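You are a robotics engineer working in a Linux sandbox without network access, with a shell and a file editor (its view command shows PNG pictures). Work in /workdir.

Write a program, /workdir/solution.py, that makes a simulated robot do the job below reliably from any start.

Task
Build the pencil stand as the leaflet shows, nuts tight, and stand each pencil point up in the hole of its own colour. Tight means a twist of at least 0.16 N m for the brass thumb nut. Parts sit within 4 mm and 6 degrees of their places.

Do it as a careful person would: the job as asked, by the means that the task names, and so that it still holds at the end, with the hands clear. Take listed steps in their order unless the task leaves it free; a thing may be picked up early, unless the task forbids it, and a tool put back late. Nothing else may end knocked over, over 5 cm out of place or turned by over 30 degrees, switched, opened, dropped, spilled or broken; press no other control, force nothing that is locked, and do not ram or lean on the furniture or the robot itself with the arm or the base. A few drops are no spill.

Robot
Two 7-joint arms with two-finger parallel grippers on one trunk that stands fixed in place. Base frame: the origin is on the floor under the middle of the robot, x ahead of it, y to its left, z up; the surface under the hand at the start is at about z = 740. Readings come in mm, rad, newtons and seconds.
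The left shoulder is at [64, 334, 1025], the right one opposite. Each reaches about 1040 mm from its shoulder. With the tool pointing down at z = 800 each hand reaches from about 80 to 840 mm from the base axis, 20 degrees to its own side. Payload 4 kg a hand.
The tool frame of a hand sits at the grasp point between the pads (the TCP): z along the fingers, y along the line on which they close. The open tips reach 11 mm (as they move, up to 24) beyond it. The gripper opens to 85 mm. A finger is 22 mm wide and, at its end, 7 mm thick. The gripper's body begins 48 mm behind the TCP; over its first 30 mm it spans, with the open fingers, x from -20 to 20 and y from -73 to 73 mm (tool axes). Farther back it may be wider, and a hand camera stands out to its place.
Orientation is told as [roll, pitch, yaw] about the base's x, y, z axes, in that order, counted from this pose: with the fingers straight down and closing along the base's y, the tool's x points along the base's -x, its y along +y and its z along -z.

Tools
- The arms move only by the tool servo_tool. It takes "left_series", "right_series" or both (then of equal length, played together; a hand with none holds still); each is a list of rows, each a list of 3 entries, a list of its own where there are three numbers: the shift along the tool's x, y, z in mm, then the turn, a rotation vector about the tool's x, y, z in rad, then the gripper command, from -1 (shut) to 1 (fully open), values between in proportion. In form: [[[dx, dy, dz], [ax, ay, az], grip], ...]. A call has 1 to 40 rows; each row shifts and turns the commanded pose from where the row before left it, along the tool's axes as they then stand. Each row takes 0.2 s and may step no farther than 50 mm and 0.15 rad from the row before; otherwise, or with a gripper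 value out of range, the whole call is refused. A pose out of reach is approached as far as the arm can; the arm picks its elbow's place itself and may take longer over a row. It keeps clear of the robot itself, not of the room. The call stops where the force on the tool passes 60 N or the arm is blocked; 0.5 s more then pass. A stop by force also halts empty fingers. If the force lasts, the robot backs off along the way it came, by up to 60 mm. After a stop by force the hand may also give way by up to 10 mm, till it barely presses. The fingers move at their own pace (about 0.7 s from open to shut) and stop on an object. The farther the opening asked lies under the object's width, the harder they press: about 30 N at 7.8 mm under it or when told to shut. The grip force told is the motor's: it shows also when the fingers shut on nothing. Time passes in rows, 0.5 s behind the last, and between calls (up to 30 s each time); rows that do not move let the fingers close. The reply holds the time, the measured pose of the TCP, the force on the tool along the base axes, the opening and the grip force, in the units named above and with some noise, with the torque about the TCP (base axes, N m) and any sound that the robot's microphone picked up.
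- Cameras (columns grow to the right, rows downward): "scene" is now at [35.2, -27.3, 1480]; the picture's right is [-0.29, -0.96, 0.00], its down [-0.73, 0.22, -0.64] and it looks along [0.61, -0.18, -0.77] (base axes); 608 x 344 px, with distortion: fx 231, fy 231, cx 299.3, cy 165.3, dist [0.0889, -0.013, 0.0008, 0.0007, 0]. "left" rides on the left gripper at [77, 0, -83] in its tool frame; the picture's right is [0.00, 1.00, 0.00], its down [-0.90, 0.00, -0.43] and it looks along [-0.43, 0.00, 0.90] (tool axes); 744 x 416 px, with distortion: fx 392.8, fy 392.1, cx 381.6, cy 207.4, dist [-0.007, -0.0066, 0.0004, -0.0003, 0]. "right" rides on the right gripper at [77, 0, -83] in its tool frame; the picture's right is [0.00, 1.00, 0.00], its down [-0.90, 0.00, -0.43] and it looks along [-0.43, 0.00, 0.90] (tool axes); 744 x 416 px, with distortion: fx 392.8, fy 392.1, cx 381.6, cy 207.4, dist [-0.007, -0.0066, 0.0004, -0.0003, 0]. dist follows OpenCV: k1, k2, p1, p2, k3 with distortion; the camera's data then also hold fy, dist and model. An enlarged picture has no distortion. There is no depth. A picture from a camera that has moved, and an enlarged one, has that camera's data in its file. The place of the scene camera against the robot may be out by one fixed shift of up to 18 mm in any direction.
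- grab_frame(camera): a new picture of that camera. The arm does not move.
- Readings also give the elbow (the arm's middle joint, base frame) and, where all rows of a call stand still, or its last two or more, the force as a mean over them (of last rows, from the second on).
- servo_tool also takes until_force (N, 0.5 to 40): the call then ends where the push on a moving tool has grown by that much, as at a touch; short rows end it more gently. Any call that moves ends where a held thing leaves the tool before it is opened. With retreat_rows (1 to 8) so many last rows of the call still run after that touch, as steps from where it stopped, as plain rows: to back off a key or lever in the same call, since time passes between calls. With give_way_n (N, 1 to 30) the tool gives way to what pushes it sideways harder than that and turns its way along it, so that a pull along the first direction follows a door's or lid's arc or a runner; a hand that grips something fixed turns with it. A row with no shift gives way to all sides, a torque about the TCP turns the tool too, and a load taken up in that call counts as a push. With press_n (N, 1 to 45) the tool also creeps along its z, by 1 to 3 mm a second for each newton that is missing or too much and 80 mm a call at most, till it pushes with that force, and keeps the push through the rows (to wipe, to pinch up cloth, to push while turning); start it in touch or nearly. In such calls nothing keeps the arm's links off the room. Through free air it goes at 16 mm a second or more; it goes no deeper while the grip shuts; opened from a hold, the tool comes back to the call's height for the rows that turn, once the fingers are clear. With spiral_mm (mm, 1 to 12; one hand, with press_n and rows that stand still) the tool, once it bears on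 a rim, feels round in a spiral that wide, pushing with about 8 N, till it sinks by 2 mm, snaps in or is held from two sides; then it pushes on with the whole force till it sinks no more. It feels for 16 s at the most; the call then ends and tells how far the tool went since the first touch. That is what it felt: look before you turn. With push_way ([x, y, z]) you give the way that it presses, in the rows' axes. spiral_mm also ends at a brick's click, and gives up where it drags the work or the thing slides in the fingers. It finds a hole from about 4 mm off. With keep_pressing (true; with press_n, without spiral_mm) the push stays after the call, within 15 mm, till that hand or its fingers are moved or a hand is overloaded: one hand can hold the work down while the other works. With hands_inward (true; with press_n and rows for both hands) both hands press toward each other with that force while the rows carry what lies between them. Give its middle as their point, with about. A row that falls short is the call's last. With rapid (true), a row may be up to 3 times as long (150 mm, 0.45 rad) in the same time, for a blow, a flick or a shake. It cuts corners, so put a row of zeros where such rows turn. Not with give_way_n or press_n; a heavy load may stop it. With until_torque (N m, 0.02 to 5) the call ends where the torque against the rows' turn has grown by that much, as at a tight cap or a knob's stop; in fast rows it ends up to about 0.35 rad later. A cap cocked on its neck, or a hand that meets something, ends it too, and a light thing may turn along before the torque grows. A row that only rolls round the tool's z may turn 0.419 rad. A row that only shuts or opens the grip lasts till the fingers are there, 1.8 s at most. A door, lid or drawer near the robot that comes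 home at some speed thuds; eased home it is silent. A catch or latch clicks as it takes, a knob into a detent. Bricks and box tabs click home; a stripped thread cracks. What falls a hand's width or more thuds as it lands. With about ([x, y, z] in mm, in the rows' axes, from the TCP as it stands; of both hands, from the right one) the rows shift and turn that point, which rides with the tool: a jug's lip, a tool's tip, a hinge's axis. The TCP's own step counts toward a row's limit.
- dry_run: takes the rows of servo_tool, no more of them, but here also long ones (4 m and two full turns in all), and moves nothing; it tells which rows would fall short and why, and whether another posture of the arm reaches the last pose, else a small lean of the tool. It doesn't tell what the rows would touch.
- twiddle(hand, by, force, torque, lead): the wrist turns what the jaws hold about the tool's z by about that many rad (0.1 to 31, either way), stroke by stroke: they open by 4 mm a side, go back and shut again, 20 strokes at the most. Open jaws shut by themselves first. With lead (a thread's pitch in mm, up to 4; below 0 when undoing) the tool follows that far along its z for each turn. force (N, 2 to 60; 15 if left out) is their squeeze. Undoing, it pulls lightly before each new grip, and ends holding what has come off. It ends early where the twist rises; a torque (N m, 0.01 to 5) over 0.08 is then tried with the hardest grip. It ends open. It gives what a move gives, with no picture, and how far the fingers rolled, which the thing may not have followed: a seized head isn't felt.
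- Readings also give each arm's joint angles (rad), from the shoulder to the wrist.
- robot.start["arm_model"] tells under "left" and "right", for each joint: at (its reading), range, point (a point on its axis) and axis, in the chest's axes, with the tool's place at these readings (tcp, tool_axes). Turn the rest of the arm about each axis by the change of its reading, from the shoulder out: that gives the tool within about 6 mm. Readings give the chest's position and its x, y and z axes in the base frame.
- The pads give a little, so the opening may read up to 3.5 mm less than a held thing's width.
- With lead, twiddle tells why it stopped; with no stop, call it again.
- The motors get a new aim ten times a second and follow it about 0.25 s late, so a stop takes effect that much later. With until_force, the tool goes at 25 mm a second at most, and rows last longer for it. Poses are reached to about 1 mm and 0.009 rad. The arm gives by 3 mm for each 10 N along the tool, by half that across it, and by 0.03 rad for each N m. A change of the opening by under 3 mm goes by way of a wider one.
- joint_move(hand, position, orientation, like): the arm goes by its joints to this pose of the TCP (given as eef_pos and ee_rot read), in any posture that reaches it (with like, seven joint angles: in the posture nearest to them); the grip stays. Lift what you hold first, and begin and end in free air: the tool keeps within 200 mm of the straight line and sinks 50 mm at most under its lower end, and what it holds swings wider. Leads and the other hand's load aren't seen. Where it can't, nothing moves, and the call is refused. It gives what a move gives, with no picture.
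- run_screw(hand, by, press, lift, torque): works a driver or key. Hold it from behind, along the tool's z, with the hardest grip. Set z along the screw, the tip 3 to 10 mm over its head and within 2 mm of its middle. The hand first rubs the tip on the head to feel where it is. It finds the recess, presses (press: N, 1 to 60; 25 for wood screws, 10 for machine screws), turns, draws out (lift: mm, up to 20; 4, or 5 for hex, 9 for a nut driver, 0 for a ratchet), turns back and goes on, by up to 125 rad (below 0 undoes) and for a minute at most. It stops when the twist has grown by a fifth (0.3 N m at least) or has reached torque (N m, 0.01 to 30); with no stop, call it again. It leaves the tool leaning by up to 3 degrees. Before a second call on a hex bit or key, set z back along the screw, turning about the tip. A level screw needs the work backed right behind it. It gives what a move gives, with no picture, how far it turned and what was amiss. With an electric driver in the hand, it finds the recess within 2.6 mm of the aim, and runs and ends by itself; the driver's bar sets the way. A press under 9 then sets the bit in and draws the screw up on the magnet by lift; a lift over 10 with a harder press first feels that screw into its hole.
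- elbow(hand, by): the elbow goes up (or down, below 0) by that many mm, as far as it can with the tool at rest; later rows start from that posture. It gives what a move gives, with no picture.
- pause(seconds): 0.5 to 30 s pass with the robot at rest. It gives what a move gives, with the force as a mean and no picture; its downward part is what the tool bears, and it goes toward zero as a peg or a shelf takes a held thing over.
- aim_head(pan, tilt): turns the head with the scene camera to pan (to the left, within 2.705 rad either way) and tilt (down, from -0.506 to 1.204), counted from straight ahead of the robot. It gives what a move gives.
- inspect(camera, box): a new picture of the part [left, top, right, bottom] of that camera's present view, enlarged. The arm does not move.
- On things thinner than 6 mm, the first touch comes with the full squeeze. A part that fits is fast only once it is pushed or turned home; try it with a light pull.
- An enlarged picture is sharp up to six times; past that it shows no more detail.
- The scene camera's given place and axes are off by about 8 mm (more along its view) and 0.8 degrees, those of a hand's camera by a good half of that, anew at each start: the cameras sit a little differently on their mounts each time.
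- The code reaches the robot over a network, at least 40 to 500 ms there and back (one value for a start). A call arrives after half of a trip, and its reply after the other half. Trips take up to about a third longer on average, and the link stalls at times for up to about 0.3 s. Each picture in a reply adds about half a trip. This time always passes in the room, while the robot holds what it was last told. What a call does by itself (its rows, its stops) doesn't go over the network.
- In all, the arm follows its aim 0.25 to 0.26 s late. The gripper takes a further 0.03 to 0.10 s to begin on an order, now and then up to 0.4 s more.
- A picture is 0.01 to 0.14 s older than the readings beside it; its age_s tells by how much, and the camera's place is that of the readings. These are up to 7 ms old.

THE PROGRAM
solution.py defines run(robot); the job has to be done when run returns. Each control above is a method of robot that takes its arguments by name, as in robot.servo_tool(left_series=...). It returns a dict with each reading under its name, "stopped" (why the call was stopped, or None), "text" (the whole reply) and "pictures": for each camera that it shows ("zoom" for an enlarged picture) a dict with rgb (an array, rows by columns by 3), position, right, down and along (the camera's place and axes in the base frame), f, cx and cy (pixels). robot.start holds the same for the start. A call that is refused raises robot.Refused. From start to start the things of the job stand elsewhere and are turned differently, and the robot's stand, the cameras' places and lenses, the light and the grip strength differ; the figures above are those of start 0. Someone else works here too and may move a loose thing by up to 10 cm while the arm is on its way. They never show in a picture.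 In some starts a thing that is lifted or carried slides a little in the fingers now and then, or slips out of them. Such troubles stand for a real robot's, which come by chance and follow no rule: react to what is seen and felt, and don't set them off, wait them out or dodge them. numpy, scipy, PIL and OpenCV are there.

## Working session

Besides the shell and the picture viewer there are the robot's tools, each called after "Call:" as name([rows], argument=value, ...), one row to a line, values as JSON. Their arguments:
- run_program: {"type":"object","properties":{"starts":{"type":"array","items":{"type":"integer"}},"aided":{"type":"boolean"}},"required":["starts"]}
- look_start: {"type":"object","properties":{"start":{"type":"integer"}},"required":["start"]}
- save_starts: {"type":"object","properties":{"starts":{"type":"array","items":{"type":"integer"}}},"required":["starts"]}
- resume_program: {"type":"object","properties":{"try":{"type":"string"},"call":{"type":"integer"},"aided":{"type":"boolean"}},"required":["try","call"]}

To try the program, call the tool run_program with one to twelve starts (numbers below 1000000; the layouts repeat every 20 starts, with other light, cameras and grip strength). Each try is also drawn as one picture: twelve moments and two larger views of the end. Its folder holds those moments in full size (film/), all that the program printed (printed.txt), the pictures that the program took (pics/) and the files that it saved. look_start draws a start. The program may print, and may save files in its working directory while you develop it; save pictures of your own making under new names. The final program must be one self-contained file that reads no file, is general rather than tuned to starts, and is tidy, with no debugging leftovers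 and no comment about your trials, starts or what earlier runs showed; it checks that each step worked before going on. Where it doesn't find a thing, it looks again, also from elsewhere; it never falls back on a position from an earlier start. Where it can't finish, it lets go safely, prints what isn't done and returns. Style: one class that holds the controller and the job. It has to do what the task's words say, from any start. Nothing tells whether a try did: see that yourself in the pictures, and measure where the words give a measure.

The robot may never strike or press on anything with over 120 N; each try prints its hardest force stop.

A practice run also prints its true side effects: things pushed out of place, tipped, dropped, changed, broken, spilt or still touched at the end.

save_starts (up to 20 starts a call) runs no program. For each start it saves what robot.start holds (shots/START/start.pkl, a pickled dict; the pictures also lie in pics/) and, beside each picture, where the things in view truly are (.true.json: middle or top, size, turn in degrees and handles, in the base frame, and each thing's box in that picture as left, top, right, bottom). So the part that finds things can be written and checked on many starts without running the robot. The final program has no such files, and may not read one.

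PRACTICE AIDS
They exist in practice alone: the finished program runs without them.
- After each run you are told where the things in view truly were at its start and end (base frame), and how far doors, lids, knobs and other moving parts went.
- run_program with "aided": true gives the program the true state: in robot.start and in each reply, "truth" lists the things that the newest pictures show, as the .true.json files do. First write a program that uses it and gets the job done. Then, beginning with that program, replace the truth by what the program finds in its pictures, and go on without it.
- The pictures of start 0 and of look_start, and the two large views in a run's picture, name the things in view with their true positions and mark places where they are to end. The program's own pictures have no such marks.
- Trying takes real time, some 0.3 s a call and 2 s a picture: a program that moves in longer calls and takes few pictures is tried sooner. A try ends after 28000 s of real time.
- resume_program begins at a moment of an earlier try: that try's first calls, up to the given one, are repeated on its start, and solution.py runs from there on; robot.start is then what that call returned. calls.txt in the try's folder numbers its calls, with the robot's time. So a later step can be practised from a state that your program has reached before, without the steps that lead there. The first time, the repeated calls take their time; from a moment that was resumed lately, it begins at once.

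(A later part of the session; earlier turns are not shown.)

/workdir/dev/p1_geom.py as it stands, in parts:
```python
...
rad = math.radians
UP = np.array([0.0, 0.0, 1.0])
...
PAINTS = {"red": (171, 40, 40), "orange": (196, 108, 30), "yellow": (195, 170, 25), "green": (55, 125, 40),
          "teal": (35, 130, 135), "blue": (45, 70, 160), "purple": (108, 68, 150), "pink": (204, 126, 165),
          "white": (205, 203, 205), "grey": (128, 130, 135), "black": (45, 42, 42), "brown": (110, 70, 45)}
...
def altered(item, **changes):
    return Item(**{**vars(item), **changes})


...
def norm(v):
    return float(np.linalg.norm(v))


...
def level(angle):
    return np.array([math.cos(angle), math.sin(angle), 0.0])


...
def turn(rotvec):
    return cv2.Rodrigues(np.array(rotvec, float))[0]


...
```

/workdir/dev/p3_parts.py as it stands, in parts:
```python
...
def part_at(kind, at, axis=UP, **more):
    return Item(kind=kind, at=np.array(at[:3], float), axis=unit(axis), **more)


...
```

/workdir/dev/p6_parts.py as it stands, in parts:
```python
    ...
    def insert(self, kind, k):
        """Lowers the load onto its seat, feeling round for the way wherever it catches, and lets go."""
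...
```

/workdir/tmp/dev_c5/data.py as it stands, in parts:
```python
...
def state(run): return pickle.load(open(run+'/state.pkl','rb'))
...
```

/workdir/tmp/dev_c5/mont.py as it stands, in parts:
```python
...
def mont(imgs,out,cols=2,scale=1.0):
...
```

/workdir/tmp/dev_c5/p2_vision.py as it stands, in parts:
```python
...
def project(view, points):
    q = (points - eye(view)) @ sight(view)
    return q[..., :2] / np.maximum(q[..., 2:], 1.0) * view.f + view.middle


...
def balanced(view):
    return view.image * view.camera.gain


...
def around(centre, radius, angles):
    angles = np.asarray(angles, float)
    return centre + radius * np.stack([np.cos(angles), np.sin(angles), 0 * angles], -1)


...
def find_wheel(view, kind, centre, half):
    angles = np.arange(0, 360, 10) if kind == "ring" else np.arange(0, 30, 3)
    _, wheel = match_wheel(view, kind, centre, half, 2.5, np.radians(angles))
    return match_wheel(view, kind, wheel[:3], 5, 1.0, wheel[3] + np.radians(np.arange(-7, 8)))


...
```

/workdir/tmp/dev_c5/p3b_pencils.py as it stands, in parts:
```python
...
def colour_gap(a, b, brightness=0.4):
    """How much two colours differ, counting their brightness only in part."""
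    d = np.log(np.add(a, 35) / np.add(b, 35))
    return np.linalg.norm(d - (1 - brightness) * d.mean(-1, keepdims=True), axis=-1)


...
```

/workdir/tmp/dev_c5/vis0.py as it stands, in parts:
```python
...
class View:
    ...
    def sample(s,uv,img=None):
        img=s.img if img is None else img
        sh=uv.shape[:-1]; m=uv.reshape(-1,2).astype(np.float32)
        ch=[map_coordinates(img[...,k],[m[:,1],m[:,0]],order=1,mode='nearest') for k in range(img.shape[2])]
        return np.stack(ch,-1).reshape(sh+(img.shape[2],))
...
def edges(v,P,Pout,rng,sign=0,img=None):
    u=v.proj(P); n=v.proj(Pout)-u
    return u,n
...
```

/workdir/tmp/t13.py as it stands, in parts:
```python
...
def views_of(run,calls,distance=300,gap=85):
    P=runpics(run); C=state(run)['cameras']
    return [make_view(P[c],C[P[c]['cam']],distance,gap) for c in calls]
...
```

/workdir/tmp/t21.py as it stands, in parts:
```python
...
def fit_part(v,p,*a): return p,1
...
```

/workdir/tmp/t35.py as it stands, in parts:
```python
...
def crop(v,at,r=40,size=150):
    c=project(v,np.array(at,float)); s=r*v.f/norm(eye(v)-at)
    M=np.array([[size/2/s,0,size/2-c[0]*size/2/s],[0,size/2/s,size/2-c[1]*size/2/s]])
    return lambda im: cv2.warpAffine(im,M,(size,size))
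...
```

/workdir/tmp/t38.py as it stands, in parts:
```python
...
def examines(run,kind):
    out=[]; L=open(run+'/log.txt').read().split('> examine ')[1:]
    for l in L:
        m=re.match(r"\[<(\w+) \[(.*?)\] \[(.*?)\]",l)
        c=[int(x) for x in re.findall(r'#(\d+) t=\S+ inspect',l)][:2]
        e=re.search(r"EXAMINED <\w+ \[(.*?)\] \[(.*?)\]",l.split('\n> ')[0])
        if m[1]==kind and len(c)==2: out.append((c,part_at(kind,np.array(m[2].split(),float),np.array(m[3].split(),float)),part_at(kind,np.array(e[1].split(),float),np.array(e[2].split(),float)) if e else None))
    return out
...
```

```bash
cd /workdir; cat dev/p3b_pencils.py; cat tmp/job.py; ls tmp/*.py; cat tmp/t13.py tmp/t24.py tmp/t35.py tmp/t38.py; cat dev/lg.py dev/pm.py dev/ed.py; ls runs | tail -20
```

```text
# Pencils. The axis of a pencil runs toward its point.

def find_bars(view, centre, half):
    """Level bars about as wide and as long as a pencil, best first."""
    grid = floor_plan(centre, norm(np.broadcast_to(half, 2)), 1.5)
    pixels = project(view, grid)
    shown = shows(view, pixels) * np.all(np.abs(grid - centre)[..., :2] < half, -1)
    plan = np.dstack([sample(balanced(view), pixels), shown]).astype(np.float32)
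    size, middle = plan.shape[1::-1], (len(plan) - 1) / 2
    peaks = []
    for angle in range(0, 180, 3):
        turned = cv2.blur(cv2.warpAffine(plan, cv2.getRotationMatrix2D((middle, middle), angle, 1), size), (21, 3))
        near, far = [np.sqrt(cv2.transform(cv2.pow(np.roll(turned, -k, 0) - turned, 2), np.float32([[1, 1, 1, 0]])))
                     for k in (5, 10)]
        ridge = np.maximum(np.minimum(near, np.roll(near, 5, 0)) - 0.4 * np.roll(far, 5, 0), 0) * (turned[..., 3] > 0.9)
        score = cv2.blur(ridge / (ridge + 12), (101, 1))
        for row, column in np.argwhere((score > 0.3) & (score == cv2.dilate(score, np.ones((9, 61))))):
            along = level(rad(angle))
            at = centre + 1.5 * ((column - middle) * along + (row - middle) * np.cross(UP, along))
            peaks.append(part_at("pencil", at, along, score=score[row, column]))
    bars = []
    for bar in sorted(peaks, key=lambda bar: -bar.score):
        if all(abs(bar.axis @ other.axis) < 0.9 or distance_to(other, bar.at) > 4 for other in bars):
            bars.append(bar)
    return bars[:24]


def colours_along(view, pencil, places, width=2.4):
    """The pencil's colour, less its shine, at these places (mm from its middle), and whether the view shows them."""
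    side = width * unit(np.cross(pencil.axis, eye(view) - pencil.at))
    pixels = project(view, pencil.at + places[:, None, None] * pencil.axis + np.outer(np.linspace(-1, 1, 5), side))
    return np.percentile(sample(balanced(view), pixels), 35, axis=1), shows(view, pixels).all(1)


def lacquer_of(views, pencil):
    colours = np.vstack([colours[shown] for colours, shown in (colours_along(v, pencil, np.arange(-65.0, 65)) for v in views)])
    return np.median(colours, 0) if len(colours) else np.zeros(3)


def colour_gap(a, b, brightness=0.4):
    """How much two colours differ, counting their brightness only in part."""
    d = np.log(np.add(a, 35) / np.add(b, 35))
    return np.linalg.norm(d - (1 - brightness) * d.mean(-1, keepdims=True), axis=-1)


def fit_ends(views, pencil, slide):
    """The pencil slid (by up to slide mm) and turned so that its paint ends and its bare wood lie as seen."""
    places, s = np.arange(-95.0 - slide, 96 + slide), np.arange(-95, 96)

    def likeness(colour, width, brightness, tolerance):
        seen = [colours_along(view, pencil, places, width) for view in views]
        total = sum(shown * np.clip(1.5 - colour_gap(colours, colour, brightness) / tolerance, 0, 1) for colours, shown in seen)
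        return (total + 0.04) / (sum(shown for _, shown in seen) + 0.1)

    painted, wooden = likeness(pencil.lacquer, 2.2, 0.3, 0.26), likeness(WOOD, 1.4, 0.15, 0.17)
    ends = np.select([s < -87, s < -80, s < 68, s < 75, s < 82], [-1, 1, 0, 1, -1]) / 15
    cone = np.select([s < -88, s < 76, s < 81], [-0.5 / 7, 0, 1 / 5]) - 0.1 * (np.abs(s - 87) < 3)
    scores = np.array([np.correlate(painted, ends[::way]) + np.correlate(wooden, cone[::way]) for way in (1, -1)]) / 2
    back, k = np.unravel_index(scores.argmax(), scores.shape)
    return altered(pencil, at=pencil.at + (k - slide) * pencil.axis, axis=(1 - 2 * back) * pencil.axis), scores.max()


def raised_to_fit(views, bar):
    """The bar, found in the first view, with its ends moved along that view's rays to where the others show it."""
    heights = TABLE + np.arange(4.0, 55, 2.0)
    butts, tips = [np.array([at_height(views[0], project(views[0], end_of(bar, side)), z) for z in heights]) for side in (-1, 1)]
    s = np.linspace(0.15, 0.85, 30)[:, None]
    lines = butts[:, None, None] * (1 - s) + tips[None, :, None] * s
    score = -0.003 * np.abs(heights[:, None] - heights) - 0.0005 * (heights[:, None] + heights)
    for view in views[1:]:
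        side = unit(np.cross(bar.axis, eye(view) - bar.at))
        for offset, sign in ((-6.5, 1), (-2.3, -1), (2.3, -1), (6.5, 1)):
            colours = sample(balanced(view), project(view, lines + offset * side))
            score += sign * np.minimum(colour_gap(colours, bar.lacquer), 0.5).mean(-1)
    i, j = np.unravel_index(score.argmax(), score.shape)
    return altered(bar, at=(butts[i] + tips[j]) / 2, axis=unit(tips[j] - butts[i]))


def fit_pencil(views, pencil, shift, tilt, *slides):
    """The pencil moved onto its edges and ends, with a score for how well the views bear it out."""
    for slide in slides:
        pencil = fit_part(views, altered(pencil, lacquer=lacquer_of(views, pencil)), shift, tilt, (3, 1.5))[0]
        pencil, ends = fit_ends(views, pencil, slide)
    pencil, share = fit_part(views, altered(pencil, lacquer=lacquer_of(views, pencil)), shift, tilt, (1.5, 1))
    return altered(pencil, score=share * ends * (ends > 0.55 or not looks_like("tray", pencil.lacquer)))


def at_rest(pencil):
    """A nearly level pencil, laid exactly on the table, the board or the tray's ribs, whichever is nearest."""
    height = min(TABLE + np.array([3.8, 11.8, 20.0]), key=lambda z: abs(pencil.at[2] - 1.5 - z))
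    if abs(pencil.axis[2]) > 0.035 or abs(pencil.at[2] - 1.5 - height) > 3.5:
        return pencil
    return altered(pencil, at=np.r_[pencil.at[:2], height], axis=level(bearing(pencil.axis)))


def find_pencils(views, centre, half):
    """The lying pencils that the views show within half (mm) of centre, best first."""
    pencils = []
    for view in views:
        others = [other for other in views if other is not view]
        for bar in find_bars(view, np.r_[centre[:2], TABLE + 12], half):
            if any(norm(project(view, bar.at) - pixels) < 4 for p in pencils if p.score > 0.6
                   for pixels in project(view, p.at + np.outer(np.arange(-40, 40), p.axis))):
                continue
            bar = fit_pencil([view], bar, (4, 4, 0.01), 0.04, 35)
            pencils.append(fit_pencil(views, raised_to_fit([view] + others, bar), 4, 0.04, 20))
    found = []
    for pencil in sorted(pencils, key=lambda pencil: -pencil.score):
        if pencil.score > 0.2 and all(distance_to(other, pencil.at) > 2 or abs(other.axis @ pencil.axis) < 0.9 for other in found):
            found.append(at_rest(pencil))
    return found


def name_pencils(pencils, colours, known):
    """Gives each of the colours to the pencil that matches it best, if any does; known ones keep theirs."""
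    def mismatch(pencil, colour):
        stayed = any(other.colour == colour and norm(other.at - pencil.at) < 8 for other in known)
        return colour_gap(pencil.lacquer, LACQUERS[colour]) - 0.3 * pencil.score - 0.2 * stayed

    cost = np.minimum(np.reshape([mismatch(p, c) for p in pencils for c in colours], (len(pencils), len(colours))), 0.2)
    return [altered(pencils[i], colour=colours[j]) for i, j in zip(*linear_sum_assignment(cost)) if cost[i, j] < 0.2]


def butt_beyond(view, pencil):
    """How far the pencil's flanks run on past the place of its butt."""
    beyond = np.arange(-45.0, 30)
    line = end_of(pencil, -1) - np.outer(beyond, pencil.axis)
    side = unit(np.cross(pencil.axis, eye(view) - pencil.at))
    strips = sample(balanced(view), project(view, line + np.multiply.outer([-5.5, -2.5, 5.5, 2.5], side)[:, None]))
    flanks = contrast(*strips[:2]) + contrast(*strips[2:])
    return beyond[np.cumsum(np.minimum(flanks / np.median(flanks[:30] + 1), 1) - 0.5).argmax()]


def fit_in_jaws(view, pencil, p, R):
    """The pencil that a hand at this pose holds, slid and swung between its pads onto the edges in the view."""
    def posed(x):
        return carried(pencil, np.array([x[0], 0, x[1]]), turn([0, x[2], 0]))

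    def fitted(guess, *reaches):
        return fit_outline([view], lambda x, _: silhouette(carried(posed(x), p, R), eye(view)), guess, (3, 3, 0.04), reaches)

    x, _ = max((fitted([0, 0, angle], 5, 3, 1.5) for angle in np.linspace(-0.21, 0.21, 7)),
               key=lambda fit: fit[1] - abs(fit[0][2]))
    x, share = max((fitted([x[0], slide, x[2]], 2, 1) for slide in (0, x[1] + butt_beyond(view, carried(posed(x), p, R)))),
                   key=lambda fit: fit[1] + 0.002 * fit[0][1])
    return posed(x), share
import sys,os,pickle,warnings; sys.path.insert(0,'/workdir/tmp'); sys.path.insert(0,'/workdir/dev'); os.chdir('/workdir/tmp')
warnings.simplefilter('ignore')
exec(open('/workdir/solution.py').read())
os.chdir('/workdir')
from data import *; from mont import mont
def job_of(path):
    job=PencilStand.__new__(PencilStand); vars(job).update(pickle.load(open(path,'rb'))); return job
tmp/e1.py
tmp/e2.py
tmp/e3.py
tmp/fake.py
tmp/fit_base.py
tmp/fit_ring.py
tmp/grip.py
tmp/job.py
tmp/solution_018.py
tmp/t.py
tmp/t1.py
tmp/t10.py
tmp/t11.py
tmp/t12.py
tmp/t13.py
tmp/t14.py
tmp/t15.py
tmp/t16.py
tmp/t17.py
tmp/t18.py
tmp/t19.py
tmp/t2.py
tmp/t20.py
tmp/t21.py
tmp/t22.py
tmp/t23.py
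tmp/t24.py
tmp/t3.py
tmp/t30.py
tmp/t31.py
tmp/t32.py
tmp/t33.py
tmp/t34.py
tmp/t35.py
tmp/t36.py
tmp/t37.py
tmp/t38.py
tmp/t39.py
tmp/t4.py
tmp/t40.py
tmp/t5.py
tmp/t6.py
tmp/t7.py
tmp/t8.py
tmp/t9.py
import sys,time; sys.path.insert(0,'dev'); sys.path.insert(0,'tmp')
from lib import *
from t7 import true_pencils
def views_of(run,calls,distance=300,gap=85):
    P=runpics(run); C=state(run)['cameras']
    return [make_view(P[c],C[P[c]['cam']],distance,gap) for c in calls]
def scans(run):
    L=open(run+'/log.txt').read().split('> scan')[1:]
    return [[int(x) for x in re.findall(r'#(\d+) t=\S+ inspect',l.split('< scan')[0])] for l in L if '< scan' in l]
if __name__=='__main__':
  for n in (14,):
    run='runs/017_start%d'%n; V=views_of(run,scans(run)[0]); P=true_pencils(n); c=np.mean([p.at for p in P.values()],0)
    for v in V:
        t=time.time(); B=find_bars(v,c,(130,190)); print(time.time()-t, table_colour(v)*v.camera.gain)
        for b in B:
            k=min(P,key=lambda k:distance_to(P[k],b.at)); d=b.at-P[k].at
            print(k,round(b.score,2),round(d@P[k].axis),round(d@np.cross(UP,P[k].axis),1),round(abs(b.axis@P[k].axis),3),lacquer_of([v],b).round(),round(fit_ends([v],altered(b,lacquer=lacquer_of([v],b)),35)[1],2))
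import re,sys,glob,pickle,numpy as np
sys.path.insert(0,'dev'); sys.path.insert(0,'tmp')
from lib import *
from t13 import views_of
T=truths()
def overviews(run):
    L=open(run+'/log.txt').read().split('\n'); out=[]; seen=[]
    for l in L:
        m=re.match(r"\s+#(\d+) t=\S+ inspect \{'camera': '(\w+)', 'box': \[0, 0",l)
        if m: seen.append((int(m[1]),m[2]))
        if len(seen)>=4 and [c for _,c in seen[-4:]]==['left','right']*2 and m and seen[-1][0]-seen[-4][0]<6: out.append([n for n,_ in seen[-4:]])
    return out
if __name__=='__main__':
  kind=sys.argv[1]
  for n in range(20):
    V=oldviews(n,'wide',make_view,450); tr=[t[1] for t in T[n] if kind in t[0]]
    F=find_parts(V,kind,np.array([600,-130,0]),(270,420))
    print(n,[(round(min([norm(f.at-t) for t in tr]+[999])),round(f.score,2),round(f.axis[2],2)) for f in F[:4]])
  for run in sorted(glob.glob('runs/018*')):
    n=int(run.split('start')[1])%20;  tr=[t[1] for t in T[n] if kind in t[0]]
    for calls in overviews(run)[:5]:
        F=find_parts(views_of(run,calls,450),kind,np.array([600,-130,0]),(270,420))
        print(run,calls[0],[(round(min([norm(f.at-t) for t in tr]+[999])),round(f.score,2),round(f.axis[2],2)) for f in F[:4]])
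import sys; sys.path.insert(0,'dev'); sys.path.insert(0,'tmp')
from lib import *
from t13 import views_of
from t24 import overviews
def crop(v,at,r=40,size=150):
    c=project(v,np.array(at,float)); s=r*v.f/norm(eye(v)-at)
    M=np.array([[size/2/s,0,size/2-c[0]*size/2/s],[0,size/2/s,size/2-c[1]*size/2/s]])
    return lambda im: cv2.warpAffine(im,M,(size,size))
if __name__=='__main__':
  ims=[]
  for n,i,at,kind in ((42,0,(465.6,-277.5,750),'nut'),(53,1,(483.6,-248.6,750),'nut'),(53,2,(483.6,-248.6,750),'nut'),(45,3,(407,58,750),'nut'),(41,0,(433,80,782),'cup'),(52,0,(443,115,765),'spacer')):
    run='runs/020_start%d'%n; V=views_of(run,overviews(run)[i],450)
    for v in V:
        f=crop(v,at,40 if kind=='nut' else 70); im=np.clip(balanced(v),0,255).astype(np.uint8)
        ims+=[f(im),f(np.dstack([mask_of(v,kind)*255,v.clear*80,looks_like(kind,balanced(v))*255]).astype(np.uint8))]
  mont(ims,'tmp/m.png',8,1)
import sys; sys.path.insert(0,'dev'); sys.path.insert(0,'tmp')
from lib import *
from t13 import views_of
from t35 import crop
def examines(run,kind):
    out=[]; L=open(run+'/log.txt').read().split('> examine ')[1:]
    for l in L:
        m=re.match(r"\[<(\w+) \[(.*?)\] \[(.*?)\]",l)
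        c=[int(x) for x in re.findall(r'#(\d+) t=\S+ inspect',l)][:2]
        e=re.search(r"EXAMINED <\w+ \[(.*?)\] \[(.*?)\]",l.split('\n> ')[0])
        if m[1]==kind and len(c)==2: out.append((c,part_at(kind,np.array(m[2].split(),float),np.array(m[3].split(),float)),part_at(kind,np.array(e[1].split(),float),np.array(e[2].split(),float)) if e else None))
    return out
def drawn(v,part,r=24,size=190):
    im=np.clip(balanced(v),0,255).astype(np.uint8); f=crop(v,part.at,r,size); out=f(im)
    c=project(v,part.at); s=r*v.f/norm(eye(v)-part.at)
    for q in project(v,silhouette(part,eye(v))[0])[::2]:
        cv2.circle(out,tuple(np.int32((q-c)*size/2/s+size/2)),1,(255,0,0),-1)
    return out
if __name__=='__main__':
  ims=[]
  for run in sorted(glob.glob('runs/020*')):
    for c,g,e in examines(run,'nut'):
        if e is None or e.axis[2]<0.99 or min(abs(e.at[2]-749.5),abs(e.at[2]-757.7))>2:
            if (e or g).at[2]>800: continue
            for v in views_of(run,c,240): 
                im=drawn(v,e or g); cv2.putText(im,'%s %d'%(run[-2:],c[0]),(2,14),0,.5,(0,0,255),1); ims.append(im)
  mont(ims,'tmp/m.png',8,1)
import sys,re
# compact log view: lg.py run [from] [to] [regex]
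L=open(sys.argv[1]+'/log.txt').read().split('\n')
a=int(sys.argv[2]) if len(sys.argv)>2 else 0; b=int(sys.argv[3]) if len(sys.argv)>3 else 10**9
n=0
for l in L:
    m=re.match(r'\s+#(\d+)',l)
    if m: n=int(m[1])
    if not a<=n<=b: continue
    if len(sys.argv)>4 and not re.search(sys.argv[4],l): continue
    if l.startswith('      miss') and not (len(sys.argv)>4 and 'miss' in sys.argv[4]): continue
    l=re.sub(r"stopped in row (\d+) \((\w)\w+ hand\): ([^;]*);.*",r"STOP\1\2 \3",l).replace('the force on the tool changed by as much as was asked','force')
    l=re.sub(r"\{'[\d.]+ times; it has[^}]*\}",'',l); l=re.sub(r" T=\[[^\]]*\]",'',l) if 'twiddle' not in l else l
    l=l.replace('servo_tool ','').replace("_series'",'').replace("'",'').replace(', ',',').replace('t=0.0 ','').replace('  ',' ')
    print(l[:420])
import sys,cv2
sys.path.insert(0,'/workdir/dev'); from mont import mont; from data import runpics
# pm.py run calls(a-b,c,..) cols scale : montage of the run's pictures (by call number)
P=runpics(sys.argv[1]); out=[]
for part in sys.argv[2].split(','):
    a,b=(part.split('-')*2)[:2]
    for n in P:
        if int(a)<=n<=int(b):
            im=P[n]['rgb']; cv2.putText(im,str(n),(5,25),0,.9,(255,255,0),2); out.append(im)
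mont(out,'/workdir/tmp/m.png',int(sys.argv[3]),float(sys.argv[4]))
def sub(f, old, new):
    p='/workdir/dev/'+f; s=open(p).read()
    assert s.count(old)==1, (f, s.count(old), old[:60])
    open(p,'w').write(s.replace(old,new))
def between(f, a, b, new):
    p='/workdir/dev/'+f; s=open(p).read()
    assert s.count(a)==1, (f, s.count(a), a)
    i=s.index(a); j=s.index(b,i+1) if b else len(s)
    open(p,'w').write(s[:i]+new+s[j:])
018_start28
018_start33
018_start34
018_start35
018_start37
018_start38
018_start39
019_start23
020_start41
020_start42
020_start45
020_start46
020_start49
020_start50
020_start51
020_start52
020_start53
020_start54
020_start55
020_start57
```

```bash
cd /workdir; cat dev/lib.py dev/data.py | head -70; cat > tmp/t41.py <<'E'
import sys; sys.path.insert(0,'dev'); sys.path.insert(0,'tmp')
from lib import *
from t13 import views_of
from t35 import crop
from t38 import examines
ims=[]
for run in sorted(glob.glob('runs/020*'))+sorted(glob.glob('runs/018*')):
    E=examines(run,'nut')
    print(run[-11:],[(c[0],(e.at[2].round(1),e.axis[2].round(2)) if e else None) for c,g,e in E])
E
python3 tmp/t41.py | sed 's/np.float64//g'
```

```text
import sys,glob
exec(''.join(open(f).read() for f in sorted(glob.glob('/workdir/dev/p[1-4]*_*.py'))))
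from data import *; from mont import mont
np.set_printoptions(suppress=True,linewidth=200)
import pickle,glob,json,re,numpy as np
def survey(n):
    d=[g for g in glob.glob('/workdir/runs/0*_start%d/shots.pkl'%n) if g.split('/')[-2][:3] in('009','010','011')][0]
    return pickle.load(open(d,'rb'))
def truths():
    T={}
    for l in open('/workdir/tmp/truths.txt'):
        if l.startswith('=='): n=int(l.split()[2]); T[n]=[]
        else:
            m=re.match(r'\s+([a-z ]+) (\[.*?\]) (\[.*?\]) (\S+) (\S+)',l)
            if m: T[n].append((m[1],np.array(eval(m[2])),float(m[4]),m[5]))
    return T
def start(n): return pickle.load(open('/workdir/shots/%d/start.pkl'%n,'rb'))
import cv2
def runpics(run):
    """call number -> picture dict (with cam)"""
    L=[(int(m[1]),m[2]) for m in re.finditer(r"#(\d+) t=\S+ inspect \{'camera': '(\w+)'",open(run+'/log.txt').read())]
    fs=sorted(glob.glob(run+'/pics/*_zoom.json'),key=lambda f:int(f.split('/')[-1].split('_')[0]))
    fs=fs[len(fs)-len(L):] if len(fs)>len(L) else fs
    class Lazy(dict):
        def __missing__(s,k):
            if k=='rgb': return cv2.imread(s['file'])[...,::-1].copy()
            raise KeyError(k)
    return {n:Lazy(json.load(open(f)),cam=c,file=f[:-4]+'png') for (n,c),f in zip(L,fs)}
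def state(run): return pickle.load(open(run+'/state.pkl','rb'))
def oldviews(n,tag,make_view,distance=300):
    C=pickle.load(open('/workdir/tmp/calib.pkl','rb'))[n][0]
    for c in C.values(): c.bias=np.zeros(3)
    return [make_view(s,C[s['cam']],distance) for s in survey(n) if s['tag']==tag]
020_start41 [(94, ((751.3), (0.97))), (118, ((750.6), (1.0))), (142, ((750.1), (1.0)))]
020_start42 [(94, ((758.4), (1.0))), (124, ((758.3), (1.0))), (146, ((750.0), (1.0))), (168, ((850.6), (0.4))), (198, ((749.9), (1.0))), (220, ((750.1), (1.0))), (242, ((750.0), (1.0))), (264, ((750.0), (1.0))), (286, ((750.1), (1.0))), (308, ((749.5), (1.0))), (330, ((750.2), (1.0)))]
020_start45 [(169, ((758.6), (1.0))), (192, ((750.1), (0.96))), (207, None), (229, ((757.9), (1.0))), (254, None), (276, None), (298, ((747.9), (1.0)))]
020_start46 [(98, ((750.5), (1.0))), (141, ((759.0), (1.0))), (164, ((750.9), (1.0))), (194, ((750.3), (1.0))), (208, ((750.6), (1.0)))]
020_start49 [(95, ((750.0), (1.0))), (125, ((750.0), (1.0))), (156, ((754.4), (1.0))), (184, ((754.1), (1.0))), (240, ((749.8), (1.0))), (264, ((839.4), (0.99))), (293, ((839.0), (0.98)))]
020_start50 [(122, ((752.7), (0.87))), (136, ((749.4), (1.0))), (182, ((750.4), (1.0))), (205, ((750.1), (1.0)))]
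020_start51 [(104, ((758.1), (0.99))), (129, ((757.9), (0.99))), (159, ((758.7), (1.0))), (181, ((757.2), (1.0)))]
020_start52 [(112, ((749.7), (1.0))), (136, ((758.2), (1.0))), (161, ((750.2), (1.0)))]
020_start53 [(151, ((751.3), (0.9))), (165, ((749.2), (1.0))), (195, ((750.3), (1.0))), (255, ((843.9), (1.0))), (284, ((844.7), (1.0))), (331, ((844.4), (1.0)))]
020_start54 [(101, ((749.6), (1.0))), (133, ((745.6), (1.0))), (207, ((749.5), (1.0))), (316, ((749.4), (1.0))), (346, ((751.1), (1.0))), (459, ((749.6), (1.0)))]
020_start55 [(171, None), (193, ((750.7), (1.0))), (209, ((750.3), (1.0))), (254, ((758.3), (1.0))), (278, ((750.9), (1.0))), (293, ((750.4), (1.0)))]
020_start57 [(95, ((750.1), (1.0))), (117, ((758.3), (1.0))), (150, ((750.5), (1.0))), (165, ((749.7), (1.0)))]
/018_start0 [(106, ((749.9), (1.0))), (126, ((749.7), (1.0))), (145, ((750.0), (1.0))), (166, ((757.9), (1.0)))]
018_start21 []
018_start23 [(97, ((749.7), (1.0))), (116, ((750.0), (1.0))), (137, ((749.7), (1.0))), (170, ((833.9), (1.0)))]
018_start24 [(102, ((750.3), (1.0))), (121, ((749.5), (1.0))), (144, ((749.9), (1.0)))]
018_start27 [(134, ((753.8), (0.92))), (150, ((750.2), (1.0))), (169, ((758.3), (1.0))), (191, ((750.4), (1.0))), (207, ((749.9), (1.0)))]
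018_start28 [(98, ((749.9), (1.0))), (119, ((750.1), (1.0))), (139, ((750.1), (1.0)))]
018_start33 [(105, ((753.6), (0.87))), (121, ((749.6), (1.0))), (144, ((750.2), (1.0))), (174, None), (187, ((845.3), (0.99))), (207, ((850.5), (0.1))), (229, None), (243, ((845.6), (1.0)))]
018_start34 []
018_start35 []
018_start37 []
018_start38 [(107, ((750.1), (1.0))), (127, ((750.0), (1.0))), (147, ((750.0), (1.0))), (163, ((749.6), (1.0))), (184, ((749.8), (1.0))), (199, ((749.7), (1.0)))]
018_start39 [(99, ((750.0), (1.0))), (120, ((750.1), (1.0))), (140, ((750.2), (1.0)))]
```

```bash
cd /workdir; cat > tmp/t42.py <<'E'
import sys; sys.path.insert(0,'dev'); sys.path.insert(0,'tmp')
from lib import *
from t13 import views_of
from t35 import crop
from t38 import examines
ims=[]
for run,call in (('020_start49',156),('020_start54',133),('020_start49',95),('020_start51',104),('020_start41',94),('020_start50',122),('020_start53',151),('018_start27',134),('018_start33',105),('020_start45',192),('020_start45',207),('020_start45',298)):
    run='runs/'+run
    c,g,e=[x for x in examines(run,'nut') if x[0][0]==call][0]
    for v in views_of(run,c,240):
        im=crop(v,(e or g).at,22,220)(np.clip(balanced(v),0,255).astype(np.uint8)); cv2.putText(im,'%s %d'%(run[-2:],c[0]),(2,14),0,.5,(0,0,255),1); ims.append(im)
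mont(ims,'tmp/m.png',6,1)
E
python3 tmp/t42.py
```

```text
(no output)
```

View /workdir/tmp/m.png

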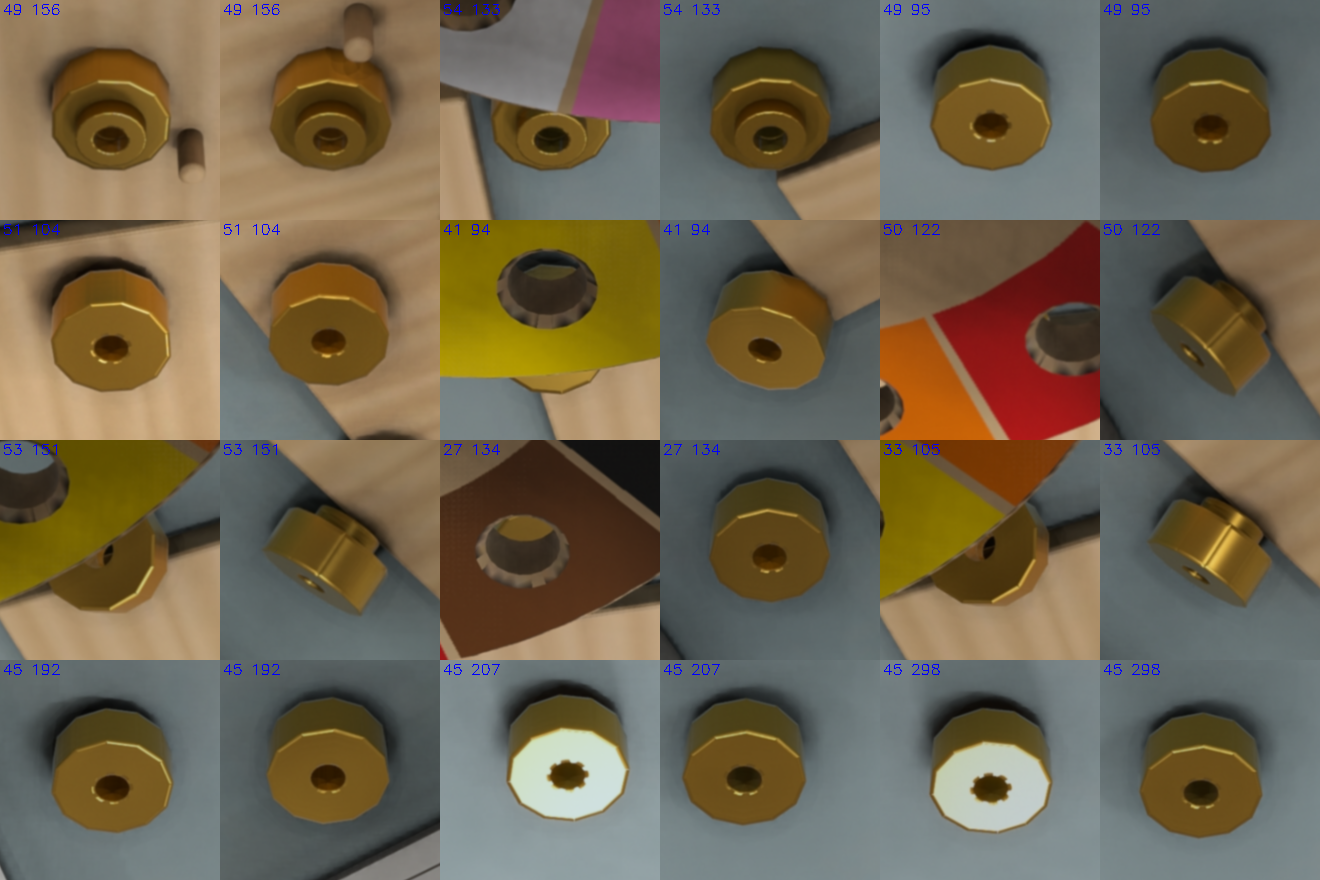

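```bash
cd /workdir; grep -H "slipped" runs/01[89]*/printed.txt runs/020*/printed.txt | cut -c1-120; for r in runs/018* runs/020*; do grep -n -m3 "the ring slipped" $r/log.txt | head -1 | sed "s|^|$r |"; done; grep -h "^RING" runs/020_start{51,52,55,53,46}/log.txt | cut -c1-150
```

```text
runs/018_start0/printed.txt:Trouble with nut 1: the nut slipped out of the right hand.
runs/018_start28/printed.txt:Trouble with cup 1: the cup slipped out of the right hand.
runs/018_start35/printed.txt:Trouble with ring 1: the ring slipped out of the right hand.
runs/018_start38/printed.txt:Trouble with nut 2: the nut slipped out of the right hand.
runs/020_start42/printed.txt:Trouble with nut 1: the nut slipped out of the right hand.
runs/020_start45/printed.txt:Trouble with ring 1: the ring slipped out of the right hand.
runs/020_start45/printed.txt:Trouble with cup 1: the cup slipped out of the right hand.
runs/020_start49/printed.txt:Trouble with nut 2: the nut slipped out of the right hand.
runs/020_start51/printed.txt:Trouble with nut 2: the nut slipped out of the right hand.
runs/020_start54/printed.txt:Trouble with nut 1: the nut slipped out of the right hand.
runs/020_start54/printed.txt:Trouble with nut 1: the nut slipped out of the right hand.
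runs/020_start55/printed.txt:Trouble with ring 1: the ring slipped out of the right hand.
runs/018_start35 232:! insert the ring slipped out of the right hand
runs/020_start45 270:! insert the ring slipped out of the right hand
runs/020_start55 322:! insert the ring slipped out of the right hand
RING [0.91, 0.93] [595.79 107.05 768.2    1.27] 0.65
RING [0.91, 0.93] [587.43 160.5  769.18   1.31] 0.66
RING [0.91, 0.93] [588.27 160.83 768.8    1.31] 0.69
RING [0.81, 0.87] [594.72 -27.16 762.31   5.94] 0.39
RING [0.91, 0.93] [586.57  60.94 770.44   1.31] 0.55
RING [0.91, 0.93] [637.94 161.24 769.08   1.31] 0.72
```

```bash
cd /workdir; for r in 018_start35 020_start45 020_start55; do echo == $r; grep -B7 -A0 "insert the ring slipped" runs/$r/log.txt | grep -v miss | cut -c1-330; grep "^RING\|EXAMINED <cup" runs/$r/log.txt; done; echo; for r in 018_start0 018_start38 020_start42 020_start49 020_start51 020_start54 020_start45 018_start28; do echo == $r; grep -B4 -m1 "the \(nut\|cup\) slipped" runs/$r/log.txt | grep -v miss | cut -c1-250; done
```

```text
== 018_start35
  #89 t=214.6 servo_tool {'right_series': 1} right p=[615.2, 126.4, 806.9] F=[-1.1, 0.5, -3.5] T=[-0.01, -0.04, 0.02] w=51.7 ff=32.8 j=[0.8, 1.3, 0.5, 0.4, -0.5, 1.5, 0.1] 
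HELD <ring [ -1.2 -44.   18.9] [ 0.003 -0.002 -1.   ] 0>
> insert [ring, 0] 
  #90 t=215.7 servo_tool {'right_series': 12} right p=[615.2, 126.9, 809.1] F=[0.7, -0.3, 0.2] T=[0.0, 0.02, -0.03] w=0.2 ff=20.2 j=[0.8, 1.3, 0.5, 0.4, -0.5, 1.5, 0.1] {'stopped': 'stopped in row 1 (right hand): the held thing left the tool; the commanded pose is now the measured one', 'stopped in row 1 (right hand)': 'the held
! insert the ring slipped out of the right hand
RING [0.91, 0.93] [586.98 160.1  768.96   1.31] 0.72
RING [0.91, 0.93] [582.98 165.51 769.03   1.22] 0.7
RING [0.55, 0.73] [342.98  77.98 754.09   1.55] 0.22
RING [0.56, 0.73] [343.09  78.68 753.42   1.55] 0.2
RING [0.59, 0.74] [342.87  79.23 753.62   1.55] 0.21
RING [0.56, 0.73] [343.23  78.09 754.29   1.55] 0.2
== 020_start45
HELD <ring [  0.2 -44.   18.4] [-0.002  0.002 -1.   ] 0>
> insert [ring, 0] 
  #110 t=259.9 servo_tool {'right_series': 10} right p=[649.7, -116.6, 867.4] F=[-0.6, 0.8, 1.2] T=[0.01, -0.01, 0.0] w=0.0 ff=20.1 j=[0.5, 0.9, 0.3, 1.0, -0.2, 1.2, 1.0] {'stopped': 'stopped in row 10 (right hand): the held thing left the tool; the commanded pose is now the measured one', 'stopped in row 10 (right hand)': 'the 
  #111 t=261.4 servo_tool {'right_series': 1} right p=[650.7, -117.5, 867.9] F=[-0.4, -0.2, 0.3] T=[-0.01, 0.01, -0.01] w=59.5 ff=0.0 j=[0.5, 0.9, 0.3, 1.0, -0.2, 1.2, 1.0] 
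! insert the ring slipped out of the right hand
RING [0.90, 0.93] [596.67 159.31 768.34   1.32] 0.73
RING [0.88, 0.90] [602.72 -71.85 772.5    1.91] 0.47
RING [0.75, 0.91] [370.64  78.33 748.6    2.6 ] 0.74
EXAMINED <cup [ 489.3 -202.9  784.2] [ 0. -0.  1.] 0> 0.83 741.65 [1.00, 1.00]
== 020_start55
HELD <ring [-2.1 44.  17.5] [-0.    -0.004 -1.   ] 0>
> insert [ring, 0] 
  #129 t=350.6 servo_tool {'right_series': 15} right p=[635.7, -23.2, 870.8] F=[1.2, -3.9, -0.7] T=[0.36, 0.09, 0.01] w=0.2 ff=24.1 j=[0.7, 1.0, 0.7, 0.9, -0.6, 1.4, -1.1] {'stopped': 'stopped in row 12 (right hand): the held thing left the tool; the commanded pose is now the measured one', 'stopped in row 12 (right hand)': 'the
  #130 t=352.2 servo_tool {'right_series': 1} right p=[632.9, -16.8, 871.0] F=[0.6, 0.5, 0.0] T=[0.01, 0.03, -0.01] w=58.7 ff=0.0 j=[0.7, 1.0, 0.7, 0.9, -0.6, 1.4, -1.1] 
! insert the ring slipped out of the right hand
EXAMINED <cup [ 654.8 -116.5  777.8] [-0.045 -0.867  0.496] 0.48> 0.66 739.31 [0.86, 0.95]
RING [0.91, 0.93] [588.27 160.83 768.8    1.31] 0.69
RING [0.81, 0.87] [594.72 -27.16 762.31   5.94] 0.39
EXAMINED <cup [390.7  62.5 784.3] [-0.  0.  1.] 0> 0.85 741.83 [0.96, 1.00]

== 018_start0
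  #113 t=271.4 servo_tool {'right_series': 1} right p=[492.7, -164.4, 769.8] F=[0.2, 0.1, 0.6] T=[0.04, 0.0, -0.01] w=23.8 ff=30.1 j=[0.6, 0.8, 0.4, 1.8, -0.5, 0.7, 0.3] 
  #114 t=272.6 servo_tool {'right_series': 1} right p=[491.4, -163.2, 794.8] F=[-0.5, -0.2, 0.0] T=[-0.01, -0.01, 0.0] w=3.2 ff=1.8 j=[0.6, 0.7, 0.4, 1.8, -0.4, 0.7, 0.3] 
! pick the nut slipped out of the right hand
== 018_start38
HELD <nut [-0.3  0.  22.3] [ 0.089  0.    -0.996] 0.52>
> set_down [[<nut [410.  60. 749.] [0. 0. 1.] 0>]] 
  #136 t=479.3 servo_tool {'right_series': 9} right p=[711.7, -15.6, 795.4] F=[-0.2, 2.1, 0.7] T=[-0.2, -0.02, 0.0] w=0.1 ff=32.4 j=[0.6, 1.2, 0.4, 0.6, -0.4, 1.3, 0.1] {'stopped': 'stopped in row 2 (right hand): the held thing left the tool; the com
! set_down the nut slipped out of the right hand
== 020_start42
  #103 t=227.6 servo_tool {'right_series': 9} right p=[660.7, -57.5, 824.6] F=[0.1, -0.3, 3.6] T=[-0.05, 0.03, 0.03] w=0.0 ff=20.6 j=[0.6, 1.1, 0.5, 0.9, -0.5, 1.3, 0.2] {'stopped': 'stopped in row 2 (right hand): the held thing left the tool; the co
  #104 t=228.9 servo_tool {'right_series': 1} right p=[657.8, -58.5, 821.0] F=[0.0, -0.3, 1.1] T=[-0.01, 0.01, -0.04] w=30.6 ff=0.1 j=[0.6, 1.1, 0.5, 0.9, -0.5, 1.3, 0.2] 
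! start_thread the nut slipped out of the right hand
== 020_start49
  #135 t=462.4 servo_tool {'right_series': 12} right p=[454.0, 56.2, 831.0] F=[-3.0, 3.5, 0.0] T=[-0.34, -0.33, -0.06] w=0.0 ff=21.2 j=[1.0, 0.7, 0.4, 1.6, -0.5, 0.7, 0.5] {'stopped': 'stopped in row 10 (right hand): the held thing left the tool; the
  #136 t=463.7 servo_tool {'right_series': 1} right p=[459.1, 52.9, 831.2] F=[-0.4, 0.4, -0.7] T=[0.02, -0.01, -0.03] w=30.7 ff=0.0 j=[1.0, 0.7, 0.4, 1.6, -0.5, 0.7, 0.5] 
! set_down the nut slipped out of the right hand
== 020_start51
  #138 t=505.9 servo_tool {'right_series': 9} right p=[647.1, -127.5, 807.3] F=[1.1, -0.1, 3.9] T=[-0.1, 0.04, -0.01] w=0.1 ff=17.4 j=[0.2, 1.0, -0.3, 1.2, 0.2, 1.0, 1.2] {'stopped': 'stopped in row 2 (right hand): the held thing left the tool; the c
  #139 t=507.2 servo_tool {'right_series': 1} right p=[645.5, -128.0, 802.5] F=[1.2, 0.3, 0.2] T=[-0.02, -0.02, 0.0] w=30.9 ff=0.1 j=[0.2, 1.0, -0.3, 1.1, 0.2, 1.0, 1.2] 
! start_thread the nut slipped out of the right hand
== 020_start54
  #112 t=264.1 servo_tool {'right_series': 8} right p=[507.9, -39.5, 812.1] F=[2.0, 0.4, 6.5] T=[-0.11, 0.17, -0.01] w=0.0 ff=27.1 j=[0.8, 0.8, 0.4, 1.5, -0.3, 0.9, 0.3] {'stopped': 'stopped in row 2 (right hand): the held thing left the tool; the co
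  #113 t=265.4 servo_tool {'right_series': 1} right p=[503.9, -43.1, 805.6] F=[-0.1, 0.3, 0.2] T=[0.0, 0.0, 0.03] w=30.6 ff=0.0 j=[0.8, 0.8, 0.4, 1.5, -0.3, 0.9, 0.3] 
! start_thread the nut slipped out of the right hand
== 020_start45
  #329 t=1218.8 servo_tool {'right_series': 8} right p=[614.9, -191.3, 957.3] F=[1.0, 0.0, 0.4] T=[0.01, 0.03, -0.05] w=0.0 ff=20.3 j=[0.4, 0.7, 0.3, 1.1, -0.2, 1.3, 0.2] {'stopped': 'stopped in row 8 (right hand): the held thing left the tool; the c
  #330 t=1220.0 servo_tool {'right_series': 1} right p=[614.6, -191.2, 956.7] F=[1.4, 0.2, 0.8] T=[0.0, 0.01, -0.01] w=48.0 ff=0.0 j=[0.4, 0.7, 0.3, 1.1, -0.2, 1.3, 0.2] 
! insert the cup slipped out of the right hand
== 018_start28
  #167 t=916.8 servo_tool {'right_series': 1} right p=[719.4, 64.1, 836.4] F=[0.3, 0.0, -1.2] T=[-0.01, -0.03, 0.02] w=40.2 ff=44.0 j=[0.7, 1.1, 0.5, 0.7, -0.5, 1.1, 0.2] 
  #168 t=918.0 servo_tool {'right_series': 1} right p=[719.4, 63.6, 861.5] F=[0.7, 0.4, -0.4] T=[-0.02, 0.0, 0.04] w=28.1 ff=0.0 j=[0.7, 1.1, 0.5, 0.6, -0.5, 1.2, 0.1] 
! pick the cup slipped out of the right hand
```

```bash
cd /workdir; python3 - <<'E'
import pickle,glob,sys
sys.path.insert(0,'dev'); sys.path.insert(0,'tmp')
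from lib import *
print([round(state(r)['base'][2],1) for r in sorted(glob.glob('runs/020*')+glob.glob('runs/018*'))])
from t38 import examines
from t13 import views_of
ims=[]
for r,i in (('020_start45',1),('020_start55',1),('018_start35',2)):
    c,g,e=examines('runs/'+r,'ring')[i]; print(r,c,g.at)
    ims+=[np.clip(balanced(v),0,255).astype(np.uint8) for v in views_of('runs/'+r,c,240)]
mont(ims,'tmp/m.png',2,0.6)
E
```

```text
[np.float64(766.7), np.float64(766.3), np.float64(766.0), np.float64(766.5), np.float64(767.2), np.float64(766.8), np.float64(766.9), np.float64(766.0), np.float64(767.0), np.float64(766.3), np.float64(766.7), np.float64(766.1), np.float64(766.9), np.float64(766.4), np.float64(766.9), np.float64(765.9), np.float64(766.6), np.float64(766.6), np.float64(766.9), np.float64(767.1), np.float64(764.7), np.float64(766.9), np.float64(766.6), np.float64(767.0)]
020_start45 [131, 133] [604.  -68.5 764. ]
020_start55 [150, 152] [595.  -26.5 764. ]
018_start35 [131, 133] [361.   92.5 764. ]
```

View /workdir/tmp/m.png

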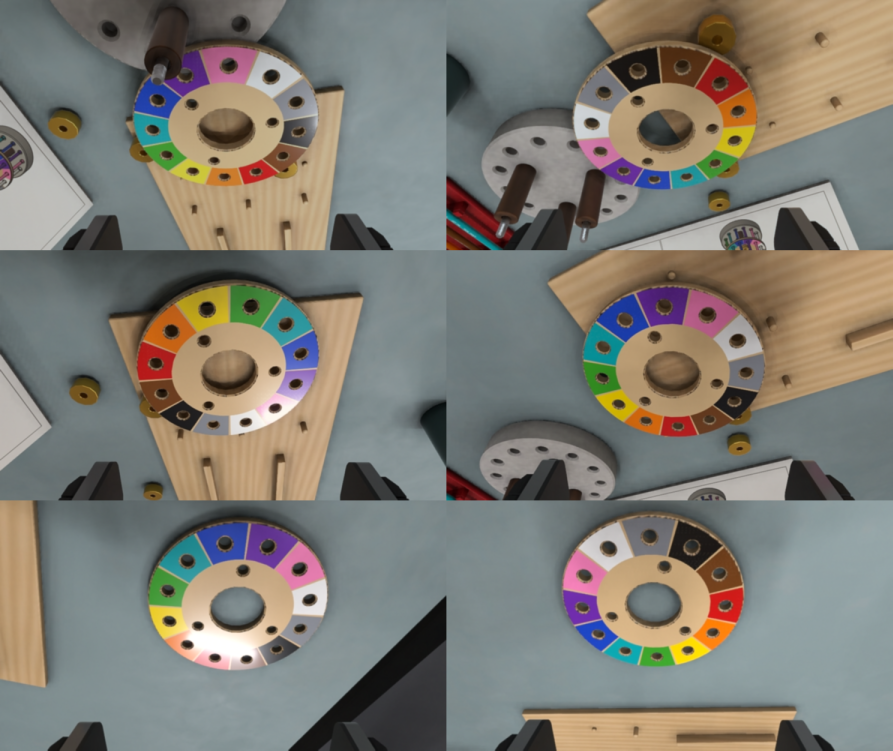

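```bash
cd /workdir; cat > tmp/t43.py <<'E'
import sys,time; sys.path.insert(0,'dev'); sys.path.insert(0,'tmp')
from lib import *
from t38 import examines
from t13 import views_of
def fit_ring(views, near):
    """The ring that lies near this place, level or not, and the share of its outline that lies on edges."""
    wheel = max((find_wheel(view, "ring", near, 45) for view in views), key=itemgetter(0))[1]
    fields = np.vstack([around(0, r, wheel[3] + np.radians(np.arange(11, -349, -10) - 1)) for r in (47, 66)])
    paints = np.tile(np.repeat(list(PAINTS.values()), 3, 0), (2, 1))
    random, mean, spread = np.random.default_rng(0), np.r_[wheel[:3], 0, 0, 0], np.diag([15, 15, 20, 0.25, 0.25, 0.1]) ** 2
    for _ in range(20):
        poses = random.multivariate_normal(mean, spread, 1000)
        points = poses[:, None, :3] + fields @ Rotation.from_rotvec(poses[:, 3:]).as_matrix().transpose(0, 2, 1)
        cost = sum(np.minimum(colour_gap(sample(balanced(v), project(v, points)), paints), 0.6).mean(1) for v in views)
        best = poses[cost.argsort()[:40]]
        mean, spread = best.mean(0), 0.3 * spread + np.cov(best.T)
    R = turn(mean[3:])
    r0=part_at("ring", mean[:3] - 4 * R[:, 2], R[:, 2], red=R @ level(wheel[3]))
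    return fit_part(views, r0, 4, 0.1, (4, 2, 1, 0.6))+(r0,cost.min()/len(views))
if __name__=='__main__':
  rng=np.random.default_rng(1)
  for r,i in (('020_start45',0),('020_start45',1),('020_start55',1),('018_start35',2),('020_start41',0),('020_start52',0),('020_start54',0)):
    c,g,e=examines('runs/'+r,'ring')[i]; V=views_of('runs/'+r,c,240)
    t=time.time(); ring,share,r0,cost=fit_ring(V,g.at+4*UP); print(r,ring.at.round(1),ring.axis.round(3),round(share,2),(r0.at-ring.at).round(1),(r0.axis-ring.axis).round(3),round(cost,2),round(time.time()-t,1))
    out=[]
    for tilt in (15,25,25,35,35):
        Q=turn(level(rng.uniform(0,7))*rad(tilt)); s=np.r_[rng.normal(size=2)*10,rng.uniform(-10,30)]
        W=[altered(v,place=ring.at+s+Q@(v.place+v.camera.bias-ring.at)-v.camera.bias,axes=Q@v.axes) for v in V]
        k,sh,_,cost=fit_ring(W,g.at+4*UP); out.append((tilt,round(norm(k.at-ring.at-s),1),round(norm(k.axis-Q@ring.axis),2),round(sh,2),round(cost,2)))
    print('   ',str(out).replace('np.float64',''))
E
python3 tmp/t43.py
```

```text
020_start45 [596.7 159.3 764.4] [0.002 0.    1.   ] 0.74 [ 2.2  0.5 -1.4] [ 0.016 -0.031 -0.001] 0.12 0.7
    [(15, 0.0, 0.0, 0.74, (0.12)), (25, 0.0, 0.0, 0.74, (0.12)), (25, 0.0, 0.0, 0.74, (0.12)), (35, 0.0, 0.0, 0.73, (0.12)), (35, 0.0, 0.0, 0.74, (0.12))]
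020_start45 [603.  -71.1 768.4] [0.008 0.043 0.999] 0.66 [-0.8  2.   0.3] [ 0.005  0.006 -0.   ] 0.13 0.7
    [(15, 0.0, 0.0, 0.66, (0.13)), (25, 0.0, 0.0, 0.66, (0.13)), (25, 0.0, 0.0, 0.66, (0.13)), (35, 0.0, 0.0, 0.66, (0.13)), (35, 0.0, 0.0, 0.66, (0.13))]
020_start55 [594.5 -27.1 760.2] [-0.097 -0.043  0.994] 0.7 [-1.7 -1.5  1.2] [-0.027 -0.01  -0.003] 0.15 0.7
    [(15, 0.0, 0.0, 0.7, (0.15)), (25, 0.0, 0.0, 0.7, (0.15)), (25, 0.0, 0.0, 0.7, (0.15)), (35, 0.0, 0.0, 0.7, (0.15)), (35, 0.0, 0.0, 0.7, (0.15))]
018_start35 [350.2  81.8 745.1] [ 0.002 -0.001  1.   ] 0.69 [-0.8 -2.4 -0. ] [-0.019  0.013 -0.   ] 0.22 0.7
    [(15, 0.0, 0.0, 0.69, (0.22)), (25, 0.0, 0.0, 0.69, (0.22)), (25, 0.0, 0.0, 0.69, (0.22)), (35, 0.0, 0.0, 0.69, (0.22)), (35, 0.0, 0.0, 0.69, (0.22))]
020_start41 [588.4 161.  764.5] [-0.004  0.003  1.   ] 0.75 [ 2.9  0.9 -1.2] [ 0.015 -0.033 -0.   ] 0.14 0.7
    [(15, 0.0, 0.0, 0.75, (0.14)), (25, 0.0, 0.0, 0.75, (0.14)), (25, 0.0, 0.0, 0.75, (0.14)), (35, 0.0, 0.0, 0.75, (0.14)), (35, 0.0, 0.0, 0.75, (0.14))]
020_start52 [587.3 160.4 765.2] [0.    0.003 1.   ] 0.65 [-1.9  0.7 -0.6] [-0.014  0.021 -0.   ] 0.14 0.7
    [(15, 0.0, 0.0, 0.66, (0.14)), (25, 0.0, 0.0, 0.65, (0.14)), (25, 0.0, 0.0, 0.66, (0.14)), (35, 0.0, 0.0, 0.66, (0.14)), (35, 0.0, 0.0, 0.66, (0.14))]
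020_start54 [638.3 160.3 764.1] [0.002 0.004 1.   ] 0.73 [ 2.7  1.1 -1. ] [ 0.014 -0.025 -0.   ] 0.15 0.7
    [(15, 0.0, 0.0, 0.74, (0.15)), (25, 0.0, 0.0, 0.73, (0.15)), (25, 0.0, 0.0, 0.74, (0.15)), (35, 0.0, 0.0, 0.73, (0.15)), (35, 0.0, 0.0, 0.74, (0.15))]
```

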